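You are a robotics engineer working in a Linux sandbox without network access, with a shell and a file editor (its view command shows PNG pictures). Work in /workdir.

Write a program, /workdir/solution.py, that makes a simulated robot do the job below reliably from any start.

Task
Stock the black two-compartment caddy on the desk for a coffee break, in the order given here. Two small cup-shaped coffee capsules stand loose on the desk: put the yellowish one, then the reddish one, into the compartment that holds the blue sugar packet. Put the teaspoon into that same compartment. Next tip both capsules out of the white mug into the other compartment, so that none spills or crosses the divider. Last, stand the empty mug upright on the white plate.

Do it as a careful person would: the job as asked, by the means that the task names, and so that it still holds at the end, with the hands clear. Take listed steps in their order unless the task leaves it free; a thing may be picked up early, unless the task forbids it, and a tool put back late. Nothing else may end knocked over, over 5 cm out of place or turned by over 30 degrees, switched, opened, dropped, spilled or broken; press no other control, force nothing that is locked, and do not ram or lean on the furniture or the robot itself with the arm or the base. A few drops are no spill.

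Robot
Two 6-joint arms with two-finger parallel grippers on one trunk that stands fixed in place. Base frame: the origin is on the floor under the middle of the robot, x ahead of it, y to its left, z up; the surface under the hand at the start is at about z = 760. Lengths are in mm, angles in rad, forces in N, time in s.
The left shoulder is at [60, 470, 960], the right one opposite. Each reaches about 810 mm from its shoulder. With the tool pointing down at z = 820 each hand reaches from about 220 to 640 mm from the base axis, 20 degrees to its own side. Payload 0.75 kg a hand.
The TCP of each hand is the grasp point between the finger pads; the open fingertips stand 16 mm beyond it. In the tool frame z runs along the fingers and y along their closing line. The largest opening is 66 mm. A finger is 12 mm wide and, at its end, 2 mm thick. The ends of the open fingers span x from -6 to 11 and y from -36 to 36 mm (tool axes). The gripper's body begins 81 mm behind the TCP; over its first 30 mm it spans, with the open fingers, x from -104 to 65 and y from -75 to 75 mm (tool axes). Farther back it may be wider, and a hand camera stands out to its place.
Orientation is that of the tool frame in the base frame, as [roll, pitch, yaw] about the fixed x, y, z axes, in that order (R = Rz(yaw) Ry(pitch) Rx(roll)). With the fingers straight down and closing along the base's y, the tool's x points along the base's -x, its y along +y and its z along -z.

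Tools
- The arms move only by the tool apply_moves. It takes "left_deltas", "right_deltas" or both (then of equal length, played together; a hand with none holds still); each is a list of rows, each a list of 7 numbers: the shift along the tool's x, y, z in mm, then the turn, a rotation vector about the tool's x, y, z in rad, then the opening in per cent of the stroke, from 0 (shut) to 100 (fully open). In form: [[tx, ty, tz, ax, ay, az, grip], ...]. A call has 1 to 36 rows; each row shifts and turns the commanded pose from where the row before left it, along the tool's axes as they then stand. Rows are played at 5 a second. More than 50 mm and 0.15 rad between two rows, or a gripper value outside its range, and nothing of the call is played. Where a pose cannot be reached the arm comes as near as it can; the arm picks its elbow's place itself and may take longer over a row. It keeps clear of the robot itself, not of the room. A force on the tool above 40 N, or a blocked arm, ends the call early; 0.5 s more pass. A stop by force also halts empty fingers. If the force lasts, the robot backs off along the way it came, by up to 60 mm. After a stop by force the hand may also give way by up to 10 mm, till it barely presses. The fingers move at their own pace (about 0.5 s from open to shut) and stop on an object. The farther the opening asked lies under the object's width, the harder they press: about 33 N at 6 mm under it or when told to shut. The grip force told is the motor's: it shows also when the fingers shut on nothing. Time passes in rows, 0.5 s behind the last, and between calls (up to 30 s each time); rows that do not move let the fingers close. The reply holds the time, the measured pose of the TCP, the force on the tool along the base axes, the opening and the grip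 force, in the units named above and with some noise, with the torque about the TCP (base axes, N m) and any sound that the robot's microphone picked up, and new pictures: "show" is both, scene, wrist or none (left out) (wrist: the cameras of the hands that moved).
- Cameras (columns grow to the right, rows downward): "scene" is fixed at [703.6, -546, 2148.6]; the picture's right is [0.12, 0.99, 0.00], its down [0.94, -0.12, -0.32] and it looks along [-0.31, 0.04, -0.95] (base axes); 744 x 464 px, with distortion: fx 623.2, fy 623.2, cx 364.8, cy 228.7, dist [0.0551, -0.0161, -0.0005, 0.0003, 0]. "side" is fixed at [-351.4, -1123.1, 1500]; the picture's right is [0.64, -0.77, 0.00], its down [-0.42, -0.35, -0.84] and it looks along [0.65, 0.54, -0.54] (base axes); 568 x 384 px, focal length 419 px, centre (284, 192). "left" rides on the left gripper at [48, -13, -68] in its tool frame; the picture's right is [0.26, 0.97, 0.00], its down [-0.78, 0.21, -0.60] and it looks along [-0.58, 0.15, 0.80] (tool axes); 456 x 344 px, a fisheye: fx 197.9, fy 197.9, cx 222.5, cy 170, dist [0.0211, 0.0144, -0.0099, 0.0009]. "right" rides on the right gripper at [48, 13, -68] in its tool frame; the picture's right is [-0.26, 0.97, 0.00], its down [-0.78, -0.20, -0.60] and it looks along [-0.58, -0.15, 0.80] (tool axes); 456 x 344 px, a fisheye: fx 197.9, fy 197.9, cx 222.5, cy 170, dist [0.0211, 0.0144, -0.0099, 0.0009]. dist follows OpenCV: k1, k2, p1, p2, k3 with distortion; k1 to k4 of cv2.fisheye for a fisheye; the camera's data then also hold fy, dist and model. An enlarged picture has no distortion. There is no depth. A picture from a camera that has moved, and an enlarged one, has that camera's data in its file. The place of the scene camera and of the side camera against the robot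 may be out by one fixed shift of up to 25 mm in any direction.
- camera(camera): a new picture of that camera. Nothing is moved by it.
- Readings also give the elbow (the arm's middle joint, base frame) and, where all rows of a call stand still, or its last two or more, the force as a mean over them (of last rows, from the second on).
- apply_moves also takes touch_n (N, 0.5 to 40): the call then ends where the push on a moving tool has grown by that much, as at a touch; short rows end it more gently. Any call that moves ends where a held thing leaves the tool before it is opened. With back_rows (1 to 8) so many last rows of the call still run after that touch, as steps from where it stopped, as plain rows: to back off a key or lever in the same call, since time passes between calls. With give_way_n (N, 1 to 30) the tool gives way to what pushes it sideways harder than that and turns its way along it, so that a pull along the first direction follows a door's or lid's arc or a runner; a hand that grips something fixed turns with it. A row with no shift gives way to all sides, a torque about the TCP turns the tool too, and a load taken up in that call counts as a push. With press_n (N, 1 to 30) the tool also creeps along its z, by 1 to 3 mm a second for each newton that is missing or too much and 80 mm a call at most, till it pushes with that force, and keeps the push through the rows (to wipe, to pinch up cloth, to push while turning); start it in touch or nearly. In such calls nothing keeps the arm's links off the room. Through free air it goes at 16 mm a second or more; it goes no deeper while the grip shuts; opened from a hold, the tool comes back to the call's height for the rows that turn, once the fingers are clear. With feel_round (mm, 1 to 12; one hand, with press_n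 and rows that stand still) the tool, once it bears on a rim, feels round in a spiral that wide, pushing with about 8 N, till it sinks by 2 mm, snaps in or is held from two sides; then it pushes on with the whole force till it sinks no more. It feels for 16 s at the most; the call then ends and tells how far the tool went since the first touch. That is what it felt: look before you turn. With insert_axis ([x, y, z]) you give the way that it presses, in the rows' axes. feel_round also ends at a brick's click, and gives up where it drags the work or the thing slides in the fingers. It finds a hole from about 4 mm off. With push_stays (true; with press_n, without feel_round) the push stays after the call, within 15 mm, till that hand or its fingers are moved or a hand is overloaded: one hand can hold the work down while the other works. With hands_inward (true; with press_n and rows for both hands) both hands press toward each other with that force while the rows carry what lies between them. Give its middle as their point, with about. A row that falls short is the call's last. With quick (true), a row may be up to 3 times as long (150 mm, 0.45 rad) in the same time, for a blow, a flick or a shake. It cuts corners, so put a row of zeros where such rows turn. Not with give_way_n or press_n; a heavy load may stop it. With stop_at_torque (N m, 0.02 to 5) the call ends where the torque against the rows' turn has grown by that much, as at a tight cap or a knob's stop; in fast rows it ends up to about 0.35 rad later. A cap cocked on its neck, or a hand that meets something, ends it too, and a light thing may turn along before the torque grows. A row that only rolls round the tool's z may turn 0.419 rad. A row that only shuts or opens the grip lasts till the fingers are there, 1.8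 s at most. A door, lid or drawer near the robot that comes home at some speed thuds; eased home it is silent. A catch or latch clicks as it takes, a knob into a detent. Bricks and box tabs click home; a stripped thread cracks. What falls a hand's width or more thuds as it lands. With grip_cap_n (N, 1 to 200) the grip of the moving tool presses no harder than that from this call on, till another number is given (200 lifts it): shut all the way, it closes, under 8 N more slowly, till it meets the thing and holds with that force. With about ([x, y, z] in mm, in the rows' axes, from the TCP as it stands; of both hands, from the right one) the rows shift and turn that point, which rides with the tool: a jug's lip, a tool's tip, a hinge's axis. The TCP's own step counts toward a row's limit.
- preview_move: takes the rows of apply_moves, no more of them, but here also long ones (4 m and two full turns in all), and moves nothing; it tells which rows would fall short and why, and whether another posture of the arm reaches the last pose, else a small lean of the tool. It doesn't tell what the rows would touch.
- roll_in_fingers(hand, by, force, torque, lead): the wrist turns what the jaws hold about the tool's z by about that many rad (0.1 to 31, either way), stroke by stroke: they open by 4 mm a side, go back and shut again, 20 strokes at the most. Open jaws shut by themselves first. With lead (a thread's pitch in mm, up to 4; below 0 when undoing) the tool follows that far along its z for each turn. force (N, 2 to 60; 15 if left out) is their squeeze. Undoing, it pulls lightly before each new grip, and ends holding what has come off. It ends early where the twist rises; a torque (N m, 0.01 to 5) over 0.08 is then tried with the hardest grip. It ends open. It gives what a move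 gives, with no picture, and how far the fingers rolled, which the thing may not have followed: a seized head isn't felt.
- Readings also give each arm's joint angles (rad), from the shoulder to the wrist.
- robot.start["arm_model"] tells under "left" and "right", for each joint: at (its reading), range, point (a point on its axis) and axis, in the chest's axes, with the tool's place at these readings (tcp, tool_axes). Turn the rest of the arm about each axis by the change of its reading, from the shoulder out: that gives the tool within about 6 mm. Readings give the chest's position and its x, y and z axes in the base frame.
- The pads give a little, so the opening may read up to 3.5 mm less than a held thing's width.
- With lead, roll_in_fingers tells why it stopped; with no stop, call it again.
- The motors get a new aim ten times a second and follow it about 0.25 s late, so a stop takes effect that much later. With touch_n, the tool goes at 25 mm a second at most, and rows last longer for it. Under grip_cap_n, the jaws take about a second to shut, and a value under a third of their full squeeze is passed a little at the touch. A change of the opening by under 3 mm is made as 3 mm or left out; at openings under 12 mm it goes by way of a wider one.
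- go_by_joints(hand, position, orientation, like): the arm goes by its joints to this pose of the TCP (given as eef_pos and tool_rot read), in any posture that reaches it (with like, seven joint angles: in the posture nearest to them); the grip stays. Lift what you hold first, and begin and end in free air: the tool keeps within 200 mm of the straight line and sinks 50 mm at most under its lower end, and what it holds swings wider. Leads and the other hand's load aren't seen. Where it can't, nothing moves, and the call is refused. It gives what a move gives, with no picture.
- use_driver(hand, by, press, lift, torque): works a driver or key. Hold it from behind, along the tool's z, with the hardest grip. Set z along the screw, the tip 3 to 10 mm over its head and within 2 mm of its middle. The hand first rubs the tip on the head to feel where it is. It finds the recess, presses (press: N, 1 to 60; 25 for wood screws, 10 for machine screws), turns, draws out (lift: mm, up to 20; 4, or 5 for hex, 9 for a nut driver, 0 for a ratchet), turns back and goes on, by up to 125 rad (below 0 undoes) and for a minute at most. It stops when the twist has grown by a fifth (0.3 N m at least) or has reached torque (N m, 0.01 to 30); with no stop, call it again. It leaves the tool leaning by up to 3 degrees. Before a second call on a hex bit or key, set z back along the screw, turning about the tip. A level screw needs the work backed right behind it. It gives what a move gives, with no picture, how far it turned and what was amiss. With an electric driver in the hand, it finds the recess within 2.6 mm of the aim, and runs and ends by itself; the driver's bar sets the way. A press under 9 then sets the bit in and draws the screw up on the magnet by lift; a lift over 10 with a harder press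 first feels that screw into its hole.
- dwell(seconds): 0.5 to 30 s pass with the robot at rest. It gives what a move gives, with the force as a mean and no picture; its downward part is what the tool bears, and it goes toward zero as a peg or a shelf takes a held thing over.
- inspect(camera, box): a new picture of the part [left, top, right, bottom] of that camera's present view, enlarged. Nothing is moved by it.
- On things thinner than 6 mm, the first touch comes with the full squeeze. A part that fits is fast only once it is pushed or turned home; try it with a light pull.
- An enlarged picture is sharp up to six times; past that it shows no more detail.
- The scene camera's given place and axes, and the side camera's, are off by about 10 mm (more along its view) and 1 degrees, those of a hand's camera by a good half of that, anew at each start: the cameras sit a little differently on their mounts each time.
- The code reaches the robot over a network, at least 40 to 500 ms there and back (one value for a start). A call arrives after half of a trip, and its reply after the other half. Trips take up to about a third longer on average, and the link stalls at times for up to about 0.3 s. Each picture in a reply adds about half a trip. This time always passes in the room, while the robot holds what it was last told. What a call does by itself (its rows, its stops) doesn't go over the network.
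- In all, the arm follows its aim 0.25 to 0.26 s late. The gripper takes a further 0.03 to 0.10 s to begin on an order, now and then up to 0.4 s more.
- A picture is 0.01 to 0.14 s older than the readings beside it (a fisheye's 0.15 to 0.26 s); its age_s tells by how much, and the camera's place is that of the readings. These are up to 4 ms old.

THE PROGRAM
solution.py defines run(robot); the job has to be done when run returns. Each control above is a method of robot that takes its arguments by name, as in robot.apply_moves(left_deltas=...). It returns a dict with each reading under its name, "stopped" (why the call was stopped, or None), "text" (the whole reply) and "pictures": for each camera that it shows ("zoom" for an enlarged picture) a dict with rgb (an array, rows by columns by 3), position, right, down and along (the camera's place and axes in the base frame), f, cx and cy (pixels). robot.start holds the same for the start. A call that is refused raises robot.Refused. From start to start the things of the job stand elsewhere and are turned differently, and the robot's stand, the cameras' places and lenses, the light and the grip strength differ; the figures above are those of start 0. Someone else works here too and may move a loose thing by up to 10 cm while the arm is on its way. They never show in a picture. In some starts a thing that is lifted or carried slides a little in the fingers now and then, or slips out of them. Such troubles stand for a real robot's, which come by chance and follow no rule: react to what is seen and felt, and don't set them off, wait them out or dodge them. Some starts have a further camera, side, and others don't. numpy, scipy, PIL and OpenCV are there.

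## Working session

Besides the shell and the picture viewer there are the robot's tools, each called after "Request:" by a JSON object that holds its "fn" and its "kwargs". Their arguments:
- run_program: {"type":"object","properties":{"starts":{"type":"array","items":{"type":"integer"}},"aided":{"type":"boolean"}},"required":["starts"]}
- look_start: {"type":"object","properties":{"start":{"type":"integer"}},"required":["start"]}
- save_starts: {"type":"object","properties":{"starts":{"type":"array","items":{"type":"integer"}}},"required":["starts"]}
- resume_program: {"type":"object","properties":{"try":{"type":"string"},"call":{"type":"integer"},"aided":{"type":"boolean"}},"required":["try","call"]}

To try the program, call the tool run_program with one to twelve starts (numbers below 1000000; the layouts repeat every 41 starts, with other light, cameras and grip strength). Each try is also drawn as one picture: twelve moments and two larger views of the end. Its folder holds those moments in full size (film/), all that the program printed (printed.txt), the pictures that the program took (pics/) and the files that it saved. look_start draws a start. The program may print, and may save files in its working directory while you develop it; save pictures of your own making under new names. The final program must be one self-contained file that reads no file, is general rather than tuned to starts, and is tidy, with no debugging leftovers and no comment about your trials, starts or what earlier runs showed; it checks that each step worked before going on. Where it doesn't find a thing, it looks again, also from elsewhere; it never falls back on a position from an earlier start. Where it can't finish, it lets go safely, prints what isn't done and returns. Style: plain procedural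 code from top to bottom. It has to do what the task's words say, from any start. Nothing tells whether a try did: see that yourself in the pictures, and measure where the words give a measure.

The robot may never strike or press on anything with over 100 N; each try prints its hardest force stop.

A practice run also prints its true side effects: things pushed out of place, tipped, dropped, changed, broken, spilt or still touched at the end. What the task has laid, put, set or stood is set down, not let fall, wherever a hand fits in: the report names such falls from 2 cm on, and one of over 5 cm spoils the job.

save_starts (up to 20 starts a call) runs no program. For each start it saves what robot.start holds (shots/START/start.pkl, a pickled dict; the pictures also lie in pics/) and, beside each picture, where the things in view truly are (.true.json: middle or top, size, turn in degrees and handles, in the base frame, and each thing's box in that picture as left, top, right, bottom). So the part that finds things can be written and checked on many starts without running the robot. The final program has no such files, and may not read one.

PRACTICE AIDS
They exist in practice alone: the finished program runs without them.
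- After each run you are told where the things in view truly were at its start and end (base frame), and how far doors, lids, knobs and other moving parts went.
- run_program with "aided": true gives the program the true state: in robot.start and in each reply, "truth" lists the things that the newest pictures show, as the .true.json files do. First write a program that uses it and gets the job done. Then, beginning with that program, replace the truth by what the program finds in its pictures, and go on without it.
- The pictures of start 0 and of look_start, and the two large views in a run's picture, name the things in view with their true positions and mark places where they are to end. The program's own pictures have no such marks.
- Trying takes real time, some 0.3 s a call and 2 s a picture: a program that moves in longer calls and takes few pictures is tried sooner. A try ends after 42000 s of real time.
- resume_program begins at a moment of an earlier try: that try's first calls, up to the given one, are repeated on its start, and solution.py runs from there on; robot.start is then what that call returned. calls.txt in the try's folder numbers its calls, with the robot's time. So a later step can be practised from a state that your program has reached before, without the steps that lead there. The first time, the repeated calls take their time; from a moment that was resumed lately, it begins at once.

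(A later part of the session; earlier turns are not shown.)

View /workdir/pics/t.png

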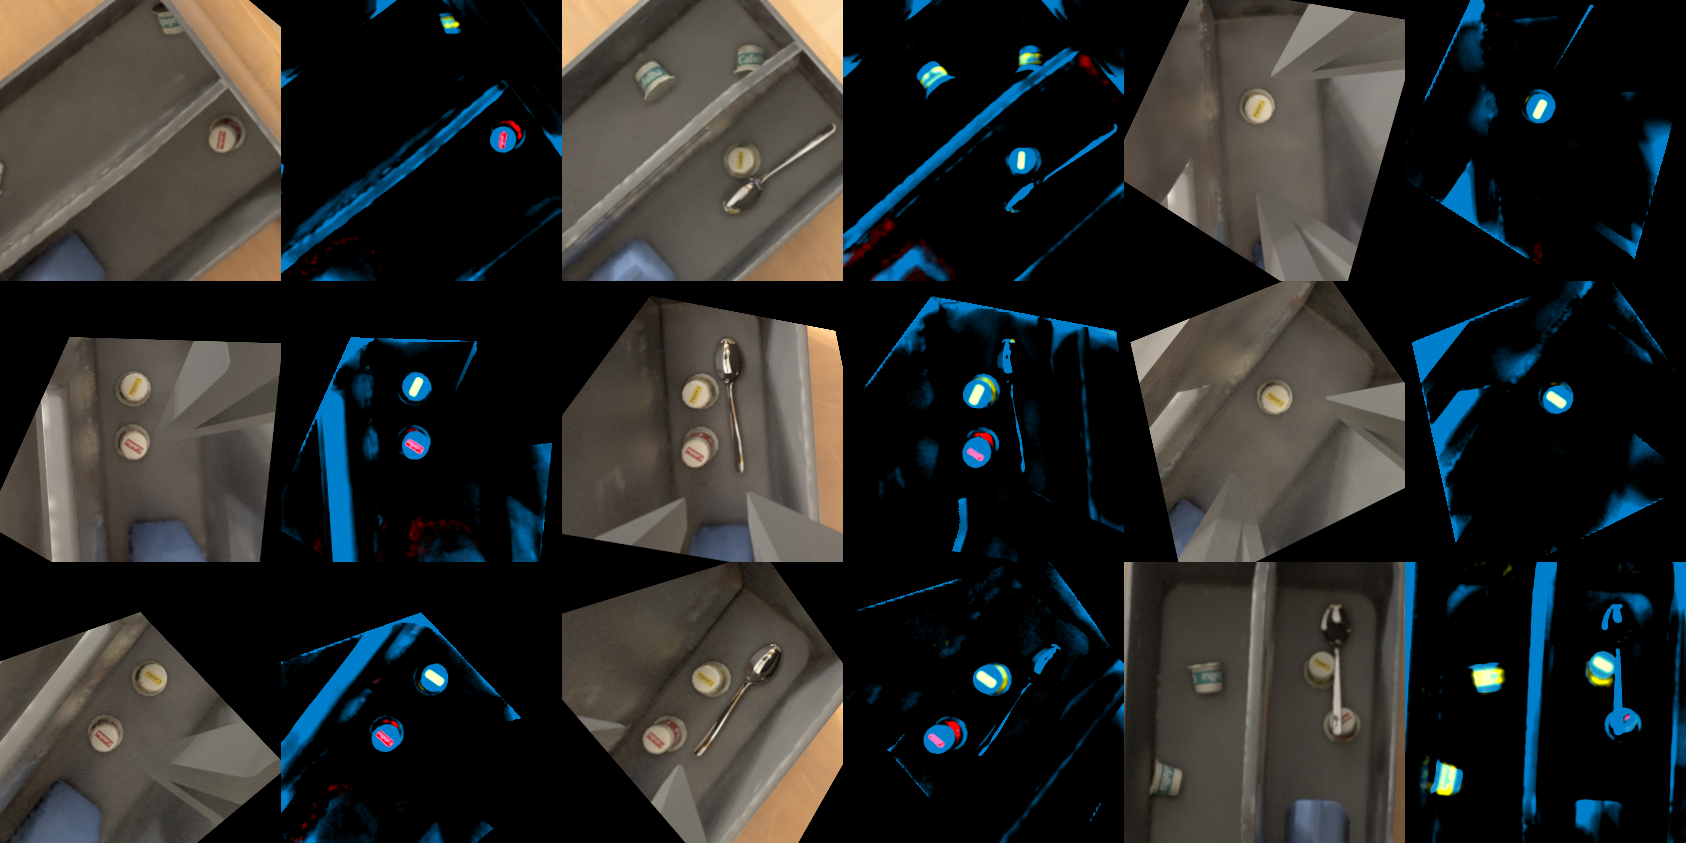

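```bash
cd /workdir && cat build.sh && wc -l src/* dev/*.py && cat src/10_base.py
```

```text
#!/bin/sh
# ./build.sh        -> dev/sol.py and a logging solution.py;  ./build.sh final -> plain solution.py
cd /workdir; cat src/[0-9]*.py > dev/sol.py
if [ "$1" = final ]; then cp dev/sol.py solution.py; else cat dev/sol.py dev/wrap.py > solution.py; fi
python3 -m py_compile solution.py
   117 src/10_base.py
   372 src/20_vision.py
    86 src/25_small.py
   184 src/30_plan.py
   145 src/32_grasp.py
   100 src/35_move.py
   156 src/40_task.py
    42 dev/common.py
    12 dev/f1.py
    19 dev/f2.py
    26 dev/fitm.py
    12 dev/fr.py
    13 dev/grid.py
    40 dev/kin.py
     5 dev/lay.py
    11 dev/lay2.py
    23 dev/lib.py
    16 dev/meas.py
    36 dev/meas2.py
     7 dev/mk_worlds.py
    10 dev/mont.py
    16 dev/p2.py
    26 dev/p3.py
    44 dev/p4.py
    29 dev/p5.py
    22 dev/p6.py
    11 dev/pnp.py
    57 dev/sfm.py
  1160 dev/sol.py
    16 dev/summ.py
    27 dev/t_cal.py
    26 dev/t_clut.py
    18 dev/t_plan.py
    10 dev/t_scene.py
    17 dev/t_small.py
    12 dev/tile.py
     9 dev/v1.py
    16 dev/v2.py
    16 dev/v3.py
    52 dev/wrap.py
  3016 total
"""Stock the caddy: two capsules and the teaspoon beside the sugar, the mug's capsules
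into the other compartment, the mug onto the plate. Lengths in mm, angles in rad."""
import cv2
import numpy as np
from scipy import ndimage
from scipy.optimize import least_squares
from scipy.spatial.transform import Rotation

DESK = 760.0
UP = np.array([0.0, 0.0, 1.0])
SHOULDER = {"left": np.array([60.0, 470, 960]), "right": np.array([60.0, -470, 960])}
MIRROR = {"left": -1, "right": 1}
JOINT_LOW = np.array([-3.054, -1.815, 0.035, -3.054, -1.832, -3.054])
JOINT_HIGH = np.array([3.054, 1.221, 3.106, 3.054, 2.199, 3.054])
UPPER_ARM = np.array([59.55, 0, 300])
FOREARM, WRIST_TO_TCP, STROKE = 300.0, 200.0, 66.0
FINGERTIP = np.array([3.0, 0, 16])          # the point between the fingertips, tool frame

# The things' sizes; heights count from the desk.
CADDY_RIM, CADDY_TOP, CADDY_FLOOR = 117.0, 210.0, 4.0
MUG_RADIUS, MUG_HEIGHT = 40.0, 95.0
PLATE_RADIUS, PLATE_RIM, PLATE_WELL = 99.5, 19.0, 7.0


# ---------------------------------------------------------------- geometry

def turn(axis, angle):
    """Rotation matrices about the x (0), y (1) or z (2) axis."""
    angle = np.asarray(angle, float)
    i, j = (axis + 1) % 3, (axis + 2) % 3
    m = np.zeros(angle.shape + (3, 3))
    m[..., axis, axis] = 1
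    m[..., i, i] = m[..., j, j] = np.cos(angle)
    m[..., j, i] = np.sin(angle)
    m[..., i, j] = -np.sin(angle)
    return m


def spin(vector):
    """Rotation matrices of rotation vectors."""
    vector = np.asarray(vector, float)
    return Rotation.from_rotvec(vector.reshape(-1, 3)).as_matrix().reshape(vector.shape + (3,))


def xyz(x, y, z):
    return np.stack(np.broadcast_arrays(x, y, z), -1).astype(float)


def wrap(angle):
    return (angle + np.pi) % (2 * np.pi) - np.pi


def placed(spot, points):
    """Points of a thing that stands on the desk at spot = (x, y, yaw), in the base frame."""
    return np.asarray(points, float) @ turn(2, spot[2]).T + [spot[0], spot[1], DESK]


def local(spot, points):
    return (points - np.array([spot[0], spot[1], DESK])) @ turn(2, spot[2])


def ring(radius, z, n=48):
    a = np.arange(n) * 2 * np.pi / n
    return xyz(radius * np.cos(a), radius * np.sin(a), z)


def rounded(half_x, half_y, radius, z):
    a = (np.arange(4)[:, None] + np.linspace(0.001, 0.999, 7)).ravel() * np.pi / 2
    c, s = np.cos(a), np.sin(a)
    return xyz(np.sign(c) * (half_x - radius) + radius * c, np.sign(s) * (half_y - radius) + radius * s, z)


def oblong(x0, x1, y0, y1, z):
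    return xyz([x0, x1, x1, x0], [y0, y0, y1, y1], z)


def along(corners, step):
    """Evenly spaced points round a closed polygon."""
    corners = np.vstack([corners, corners[:1]])
    length = np.r_[0, np.cumsum(np.linalg.norm(np.diff(corners, axis=0), axis=1))]
    at = np.arange(0, length[-1], step)
    return np.stack([np.interp(at, length, c) for c in corners.T], -1)


def forward(hand, q):
    """TCP, tool axes and elbow for joint angles q."""
    q = np.asarray(q, float)
    axes = turn(2, q[..., 0]) @ turn(1, q[..., 1])
    elbow = SHOULDER[hand] + axes @ UPPER_ARM
    axes = axes @ turn(1, q[..., 2])
    wrist = elbow + FOREARM * axes[..., 2]
    axes = axes @ turn(2, q[..., 3]) @ turn(1, q[..., 4]) @ turn(2, q[..., 5])
    return wrist + WRIST_TO_TCP * axes[..., 2], axes, elbow


def inverse(hand, tcp, axes):
    """Joint angles (elbow up, wrist bent forward) for a tool pose, and the reach to spare."""
    wrist = tcp - WRIST_TO_TCP * axes[..., 2] - SHOULDER[hand]
    upper, crank = np.linalg.norm(UPPER_ARM), np.arctan2(UPPER_ARM[0], UPPER_ARM[2])
    far = np.linalg.norm(wrist, axis=-1)
    bend = np.arccos(np.clip((far ** 2 - upper ** 2 - FOREARM ** 2) / (2 * upper * FOREARM), -1, 1))
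    rise = np.arctan2(FOREARM * np.sin(bend), upper + FOREARM * np.cos(bend))
    q0 = np.arctan2(wrist[..., 1], wrist[..., 0])
    q1 = np.arccos(wrist[..., 2] / far) - rise - crank
    q2 = bend + crank
    m = np.swapaxes(turn(2, q0) @ turn(1, q1 + q2), -1, -2) @ axes
    q3 = np.arctan2(m[..., 1, 2], m[..., 0, 2])
    q4 = np.arccos(np.clip(m[..., 2, 2], -1, 1))
    q5 = np.arctan2(m[..., 2, 1], -m[..., 2, 0])
    return np.stack([q0, q1, q2, q3, q4, q5], -1), upper + FOREARM - far


def read_joints(reply, hand):
    s = MIRROR[hand]
    return np.array(reply[hand + "_joint angles"])[[0, 1, 3, 4, 5, 6]] * [s, 1, 1, s, 1, s]
```

```bash
cd /workdir && cat src/20_vision.py
```

```text
# ---------------------------------------------------------------- shapes, each a list of convex parts

def finger_parts(gap):
    """The tapered ends of both fingers, tool frame."""
    end = np.vstack([oblong(-1.7, 8.8, 0, 2, 16), oblong(-19.7, 17.8, 4.5, 23, -34)])
    return [(end + [0, gap / 2, 0]) * [1, side, 1] for side in (-1, 1)]


def arm_parts(hand, q):
    """Rough upper arm, forearm and hand, base frame."""
    tcp, axes, elbow = forward(hand, q)
    ball = np.vstack([ring(30, -30, 6), ring(42, 0, 8), ring(30, 30, 6)])
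    links = [SHOULDER[hand] + ball, elbow + ball, tcp - WRIST_TO_TCP * axes[:, 2] + ball]
    gripper = np.vstack([oblong(-5, 10, -38, 38, 16), oblong(-25, 25, -78, 78, -95), oblong(-110, 65, -25, 25, -110)])
    return [np.vstack(pair) for pair in zip(links, links[1:] + [tcp + gripper @ axes.T])]


def handle_parts():
    a = np.linspace(-np.pi / 2, np.pi / 2, 7)
    cuts = [xyz(42 + np.array([25, 34, 34, 25]) * np.cos(t), [-7, -7, 7, 7],
                52 + np.array([25, 34, 34, 25]) * np.sin(t)) for t in a]
    return [np.vstack(pair) for pair in zip(cuts, cuts[1:])]


SHAPES = {
    "caddy": [np.vstack([rounded(179.5, 129.5, 35, CADDY_RIM - 0.5), rounded(179.5, 129.5, 35, CADDY_RIM - 4.5)]),
              np.vstack([rounded(176, 126, 32, CADDY_RIM - 5), rounded(162.4, 110.6, 28, 0)]),
              np.vstack([oblong(-172, 172, -4, 4, CADDY_RIM), oblong(-100, 100, -4, 4, CADDY_TOP)])],
    "plate": [np.vstack([ring(PLATE_RADIUS, PLATE_RIM), ring(60, 0)])],
    "mug": [np.vstack([ring(MUG_RADIUS, MUG_HEIGHT - 1), ring(38, 3)])] + handle_parts(),
}
TOP = {"caddy": CADDY_RIM, "plate": PLATE_RIM, "mug": MUG_HEIGHT}
PLATFORM = np.vstack([oblong(-200, 180, -625, 625, 835), oblong(-200, 180, -625, 625, 800)])


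# ---------------------------------------------------------------- cameras

def project(cam, points):
    """Pixels of points in the base frame."""
    x, y, z = np.moveaxis((points - cam["position"]) @ cam["axes"], -1, 0)
    if cam.get("model") == "fisheye":
        r = np.hypot(x, y) + 1e-9
        t = np.minimum(np.arctan2(r, z), 1.7)
        scale = t * np.polyval([*cam["dist"][::-1], 1], t * t) / r
        u, v = x * scale, y * scale
    else:
        z = np.maximum(z, 1e-3)
        u, v = np.clip(x / z, -20, 20), np.clip(y / z, -20, 20)
        if "dist" in cam:
            k1, k2, p1, p2, k3 = cam["dist"]
            r2 = np.minimum(u * u + v * v, 2)
            scale = np.polyval([k3, k2, k1, 1], r2)
            u, v = (u * scale + 2 * p1 * u * v + p2 * (r2 + 2 * u * u),
                    v * scale + 2 * p2 * u * v + p1 * (r2 + 2 * v * v))
    return np.stack([cam["cx"] + cam["f"] * u, cam["cy"] + cam.get("fy", cam["f"]) * v], -1)


def nudged(cam, change):
    """The camera shifted by change[:3] and turned by change[3:]."""
    return dict(cam, position=cam["position"] + change[:3], axes=spin(change[3:6]) @ cam["axes"])


def shot_of(picture, source, reply):
    """A picture with what the robot read beside it."""
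    axes = Rotation.from_matrix(np.stack([picture[k] for k in ("right", "down", "along")], 1)).as_matrix()
    shot = dict(picture, source=source, axes=axes, position=np.array(picture["position"], float))
    if source in SHOULDER:
        tool = Rotation.from_euler("xyz", reply[source + "_tool_rot"]).as_matrix()
        shot.update(joints=read_joints(reply, source), gap=reply[source + "_finger_gap"],
                    mount=((shot["position"] - reply[source + "_eef_pos"]) @ tool, tool.T @ axes))
    else:
        shot["arms"] = [part for hand in SHOULDER for part in arm_parts(hand, read_joints(reply, hand))]
    return shot


def corrected(shot, errors):
    """The shot with its camera where it truly is. A fixed camera's errors are a shift and a turn;
    a hand's are six joint offsets, then the shift and turn of its camera on the mount."""
    error = errors[shot["source"]]
    if shot["source"] not in SHOULDER:
        return nudged(shot, error)
    tcp, tool, _ = forward(shot["source"], shot["joints"] + error[:6])
    return dict(shot, tcp=tcp, tool=tool, position=tcp + tool @ (shot["mount"][0] + error[6:9]),
                axes=tool @ spin(error[9:12]) @ shot["mount"][1])


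def sample(image, pixels):
    pixels = np.asarray(pixels, np.float32)
    flat = pixels if pixels.ndim == 3 else pixels[None]
    values = cv2.remap(image, flat[..., 0], flat[..., 1], cv2.INTER_LINEAR)
    return values if pixels.ndim == 3 else values[0]


def outline(eye, part, step):
    """Points on the edges of a convex part that bound it as seen from the eye, clockwise."""
    rays = part - eye
    rays = rays / np.linalg.norm(rays, axis=1, keepdims=True)
    view = -UP if rays[:, 2].max() < -0.05 else rays.mean(0)
    right = np.cross(view, np.eye(3)[np.argmin(np.abs(view))])
    flat = rays @ np.stack([right, np.cross(view, right)], 1) / np.maximum(rays @ view, 0.01)[:, None]
    return along(part[cv2.convexHull(flat.astype(np.float32) * 1000, returnPoints=False)[:, 0]], step)


def covered(cam, parts):
    """Mask of the pixels that the parts cover."""
    mask = np.zeros(cam["rgb"].shape[:2], np.float32)
    for part in parts:
        edge = outline(cam["position"], part, np.ptp(part, axis=0).max() / 25)
        cv2.fillPoly(mask, [np.round(project(cam, edge) * 8).astype(np.int32)], 1, shift=3)
    return mask


def lens_mask(cam):
    rows, cols = np.indices(cam["rgb"].shape[:2])
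    reach = 1.1 * cam["f"] if cam.get("model") == "fisheye" else np.inf
    return (np.hypot(cols - cam["cx"], rows - cam["cy"]) < reach).astype(np.float32)


def open_view(cam):
    """Mask of the pixels where neither the robot nor what it holds hides the room."""
    parts = [PLATFORM] + cam.get("arms", [])
    if "tool" in cam:
        root = np.vstack([oblong(-22, 20, 3, 25, -32), oblong(-30, 29, 4, 28, -52), oblong(-30, 29, 5, 28, -64)])
        own = finger_parts(cam["gap"]) + [(root + [0, cam["gap"] / 2, 0]) * [1, side, 1] for side in (-1, 1)]
        parts += [cam["tcp"] + part @ cam["tool"].T for part in own + cam.get("held", [])]
    return cv2.erode(lens_mask(cam) * (1 - covered(cam, parts)), np.ones((7, 7)))


def top_view(cam, centre, half, height, step):
    """The picture laid out on a level plane, with its pixels sorted into soft colour classes.
    Rows run along the base's x, columns along its y."""
    half = np.broadcast_to(half, 2)
    xs, ys = (centre[i] + step * np.arange(-(half[i] // step), half[i] // step + 1) for i in (0, 1))
    points = xyz(xs[:, None], ys[None, :], DESK + height)
    pixels = project(cam, points)
    rgb = sample(cv2.GaussianBlur(cam["rgb"].astype(np.float32), (0, 0), 0.7), pixels)
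    seen = (sample(open_view(cam), pixels) > 0.99).astype(np.float32)
    return dict(colours(rgb, seen, cam["rgb"]), points=points, seen=seen, step=step, height=height, cam=cam)


def ramp(value, zero, one):
    return np.clip((value - zero) / (one - zero), 0, 1).astype(np.float32)


def colours(rgb, seen, whole):
    """Colour classes, judged against the desk's wood so that light and colour cast drop out."""
    pool = np.vstack([rgb[seen > 0], whole[::12, ::12].reshape(-1, 3)]) + 6.0
    r, g, b = pool.T
    orange = pool[(r > 1.15 * g) & (r < 2.3 * g) & (g > 1.25 * b) & (r > 40)]
    wood = np.median(orange, 0) if len(orange) else np.array([160.0, 105, 60])
    r, g, b = np.moveaxis(np.log((rgb + 6) / wood), -1, 0)
    greener, bluer = g - r, b - g
    unlike = ramp(np.hypot(1.6 * greener, bluer), 0.16, 0.38)
    dark = ramp(r, -0.45, -0.8) * unlike
    tint = (bluer - 1.22 * greener).astype(np.float32)      # zero for wood and for white; red is above, yellow below
    blue = ramp(greener + bluer, 1.1, 1.3) * ramp(tint, -0.45, -0.3)
    grey = ramp(greener, 0.08, 0.2) * ramp(bluer, 0.05, 0.22) * ramp(tint, -0.45, -0.25) * (1 - blue)
    return dict(rgb=rgb, light=g.astype(np.float32), unlike=unlike, dark=dark, tint=tint, blue=blue,
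                white=grey * ramp(g, -0.5, -0.15), pale=ramp(greener + bluer, 0.05, 0.6))


def sketch(view, parts, at, half):
    """Mask of how parts that stand round the point `at` would look in the top view."""
    n = int(half // view["step"])
    image = np.zeros((2 * n + 1, 2 * n + 1), np.uint8)
    eye = view["cam"]["position"] - [at[0], at[1], DESK]
    for part in parts:
        flat = eye[:2] + (part - eye)[:, :2] * ((view["height"] - eye[2]) / np.minimum(part[:, 2:] - eye[2], -5))
        hull = cv2.convexHull(np.round((flat[:, ::-1] / view["step"] + n) * 16).astype(np.int32))
        cv2.fillConvexPoly(image, hull, 1, shift=4)
    return image > 0


def share(view, image, mask, hidden=0.5):
    """For each place, the mean of the image under the mask; what isn't seen counts as `hidden`."""
    kernel = mask.astype(np.float32) / max(mask.sum(), 1)
    return hidden + cv2.filter2D((image - hidden) * view["seen"], -1, kernel, borderType=cv2.BORDER_CONSTANT)


def surround(view, mask, near, far):
    away = ndimage.distance_transform_edt(~mask) * view["step"]
    return (away > near) & (away <= far)


def best_place(view, score, yaw):
    at = np.unravel_index(np.argmax(score), score.shape)
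    return float(score[at]), np.array([*view["points"][at][:2], yaw])


def near(view, centre, half):
    return np.all(np.abs(view["points"][..., :2] - centre[:2]) <= half, -1)


def spot_large(cam, name, centre, half, yaws, seen_from):
    """Rough place of the caddy or the plate by its colour and silhouette: (score, spot)."""
    size, step = (280, 6) if name == "caddy" else (130, 4)
    view = top_view(cam, centre, np.add(half, size), TOP[name], step)
    image = view["dark"] if name == "caddy" else view["white"] * ramp(view["light"], 0.1, 0.3)
    found = []
    for yaw in yaws:
        mask = sketch(view, [part @ turn(2, yaw).T for part in SHAPES[name]], seen_from, size)
        score = ((share(view, image, mask) + share(view, image, surround(view, ~mask, 0, 20))) / 2
                 - share(view, image, surround(view, mask, 0, 4 * step)))
        found.append(best_place(view, score * near(view, centre, half), yaw))
    return max(found, key=lambda f: f[0])


def spot_mug(cam, centre, half):
    """Rough place of the mug by the bright ring of its rim: (score, spot); the yaw is its handle's."""
    view = top_view(cam, centre, np.add(half, 50), MUG_HEIGHT, 2)
    pale = np.log(view["rgb"][..., 2] + 20)
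    score = 0
    for direction in ring(0.5, 0, 16)[:, :2]:
        inner, rim, outer = (tuple(-np.round(r * direction).astype(int)) for r in (26, 37.5, 46))
        bright = np.roll(pale, rim, (0, 1))
        stands_out = (0.7 * ramp(bright - np.roll(pale, outer, (0, 1)), 0, 0.3)
                      + 0.3 * ramp(bright - np.roll(pale, inner, (0, 1)), 0, 0.2))
        score = score + stands_out * np.roll(view["white"] * view["seen"], rim, (0, 1)) / 16
    score, spot = best_place(view, cv2.GaussianBlur(score, (0, 0), 0.7) * near(view, centre, half), 0)
    yaws = np.radians(np.arange(0, 360, 3))
    a = np.linspace(-0.8, 1.3, 12)
    image, rise = edge_image(cam, "mug", 0.7), 0
    for side, weight in ((-14, 1), (-4, -1), (4, -1), (14, 1)):
        arc = xyz(42 + 29.5 * np.cos(a), side, 52 + 30 * np.sin(a))
        rise = rise + weight * sample(image, project(cam, placed(spot, arc @ turn(2, -yaws))))
    spot[2] = yaws[np.argmax(np.clip(rise, -0.2, 0.5).sum(1) + 0.2 * rise.sum(1))]
    return score, spot


def spot_thing(cam, name, centre, half):
    """Rough place of the caddy, the plate or the mug within `half` of `centre`: (score, spot)."""
    if name == "mug":
        return spot_mug(cam, centre, half)
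    yaws = np.radians(np.arange(-90, 90, 4)) if name == "caddy" else [0.0]
    _, spot = spot_large(cam, name, centre, half, yaws, centre if np.max(half) < 300 else cam["position"])
    return spot_large(cam, name, spot, 40, yaws, spot)


# ---------------------------------------------------------------- fitting outlines to edges

def in_base(cam, spots, name, points):
    return cam["tcp"] + points @ cam["tool"].T if name == "fingers" else placed(spots[name], points)


def expected_edges(cam, spots, name):
    """Points of a thing's outline that should show against the background: (own frame, pixels, normals)."""
    fingers = name == "fingers"
    parts = finger_parts(cam["gap"]) if fingers else SHAPES[name]
    eye = (cam["position"] - cam["tcp"]) @ cam["tool"] if fingers else local(spots[name], cam["position"])
    points = [outline(eye, part, 2.0 if fingers else 5.0 if name == "mug" else 9.0) for part in parts]
    ahead = np.vstack([np.roll(p, -1, 0) for p in points])
    points = (np.vstack(points) + ahead) / 2
    pixels = project(cam, in_base(cam, spots, name, points))
    tangent = project(cam, in_base(cam, spots, name, ahead)) - pixels
    normals = tangent[:, ::-1] * [1, -1] / (np.linalg.norm(tangent, axis=1, keepdims=True) + 1e-9)
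    if fingers:
        keep = (points[:, 2] > -28) & (sample(lens_mask(cam), pixels) > 0.99)
    else:
        view = open_view(cam)
        things = covered(cam, [placed(spots[n], p) for n in SHAPES if n in spots for p in SHAPES[n]])
        keep = (sample(view * (1 - things), pixels + 3 * normals) > 0.99) & (sample(view, pixels - 3 * normals) > 0.99)
    return points[keep], pixels[keep], normals[keep]


def edge_image(cam, name, blur):
    """An image whose values rise from the thing to the wood round it."""
    r, _, b = np.moveaxis(cam["rgb"].astype(np.float32), -1, 0)
    image = r - 0.5 * b if name in ("caddy", "fingers") else 0.3 * r - b
    return cv2.GaussianBlur(image, (0, 0), blur) / float(np.percentile(r, 80) + 10)


def find_edges(cam, spots, name, reach):
    """The edges found within `reach` pixels of a thing's expected outline: (name, points, pixels, normals)."""
    points, pixels, normals = expected_edges(cam, spots, name)
    if len(points) == 0:
        return name, points, pixels, normals
    steps = np.arange(-reach - 1, reach + 1.1, 0.25)
    profile = sample(edge_image(cam, name, 0.7), pixels[:, None] + steps[:, None] * normals[:, None])
    slope = ndimage.gaussian_filter1d(profile, 2.5, axis=1, order=1, mode="nearest") * 4
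    best = np.argmax(slope * (1 - 0.3 * (steps / (reach + 1)) ** 2), 1)
    keep = (slope[np.arange(len(best)), best] > 0.025) & (np.abs(steps[best]) <= reach)
    return name, points[keep], (pixels + steps[best, None] * normals)[keep], normals[keep]


def misfit(cam, spots, edges):
    """Distances in pixels between found edges and the outlines."""
    return np.concatenate([np.sum((project(cam, in_base(cam, spots, name, points)) - pixels) * normals, 1)
                           for name, points, pixels, normals in edges])


def solve(residuals, start, spread, scale):
    """Robust least squares for values that are expected within `spread` of zero."""
    def weighed(x):
        r = residuals(x * spread) / scale
        return np.r_[np.sign(r) * np.sqrt(np.log1p(r * r)), 2 * x]
    return least_squares(weighed, start / spread, max_nfev=25, ftol=1e-4, diff_step=None).x * spread


def align(cam, spots):
    """Turn and shift a hand camera till the large things' outlines lie on their edges."""
    tries = np.radians(np.mgrid[-11:12:1.5, -11:12:1.5, -12:13:2].reshape(3, -1).T)
    score = np.zeros(len(tries))
    for name in SHAPES:
        points, _, normals = expected_edges(cam, spots, name)
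        if len(points):
            image, view = edge_image(cam, name, 2.0), open_view(cam)
            rays = placed(spots[name], points[::2]) - cam["position"]
            pixels = project(cam, cam["position"] + rays @ spin(tries))
            outer, inner = pixels + 4 * normals[::2], pixels - 4 * normals[::2]
            rise = np.clip(sample(image, outer) - sample(image, inner), -0.1, 0.3)
            score += np.sum(rise * sample(view, outer) * sample(view, inner), 1)
    change = np.r_[0, 0, 0, tries[np.argmax(score)]]
    for reach in (10, 6, 3):
        edges = [find_edges(nudged(cam, change), spots, name, reach) for name in SHAPES]
        change = solve(lambda x: misfit(nudged(cam, x), spots, edges), change,
                       np.array([30, 30, 30, 0.15, 0.15, 0.15]), reach / 4)
    return nudged(cam, change)


ERROR_SPREAD = {
    "scene": np.r_[15, 15, 25, np.radians([1, 1, 1])],
    "left": np.r_[np.radians([1.2, 0.7, 0.7, 4, 2, 4]), 6, 6, 6, np.radians([0.6, 0.6, 0.6])],
}
ERROR_SPREAD["right"] = ERROR_SPREAD["left"]
SPOT_SPREAD = np.array([100, 100, 0.5])


def adjust(world, shots, edges, sources, names, scale):
    """Fit the errors of the given cameras and the places of the given things to all the edges."""
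    errors, spots = world["errors"], world["spots"]
    spread = [ERROR_SPREAD[s] for s in sources] + [SPOT_SPREAD] * len(names)

    def unpack(x):
        values = np.split(x, np.cumsum([len(s) for s in spread]))
        return ({**errors, **dict(zip(sources, values))},
                {**spots, **{n: spots[n] + v for n, v in zip(names, values[len(sources):])}})

    def residuals(x):
        new_errors, new_spots = unpack(x)
        return np.concatenate([misfit(corrected(s, new_errors), new_spots, e) for s, e in zip(shots, edges)])

    start = np.concatenate([errors[s] for s in sources] + [np.zeros(3)] * len(names))
    world["errors"], world["spots"] = unpack(solve(residuals, start, np.concatenate(spread), scale))


def refine(world, shots, sources, names, reaches, using=tuple(SHAPES)):
    """Search for edges ever closer to the outlines, and fit to them each time."""
    for reach in reaches:
        cams = [corrected(s, world["errors"]) for s in shots]
        edges = [[find_edges(c, world["spots"], n, reach) for n in using if n != "fingers" or "tool" in c]
                 for c in cams]
        adjust(world, shots, edges, sources, names, max(reach / 4, 0.6))


def agreement(world, shot, name):
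    """The share of a thing's visible outline that lies on an edge, and the number of such points."""
    cam = corrected(shot, world["errors"])
    good = len(find_edges(cam, world["spots"], name, 1.5)[1])
    return good / max(len(expected_edges(cam, world["spots"], name)[0]), 1), good


def survey(world, shot, names, sources):
    """Find large things anywhere in a shot of the scene camera; tells whether all were found."""
    cam = corrected(shot, world["errors"])
    for name in names:
        score, spot = spot_thing(cam, name, np.array([400, 0]), [450, 1200])
        if score < 0.35:
            return False
        world["spots"][name] = spot
    refine(world, [shot], sources, names, (8, 4, 2), names)
    return True
```

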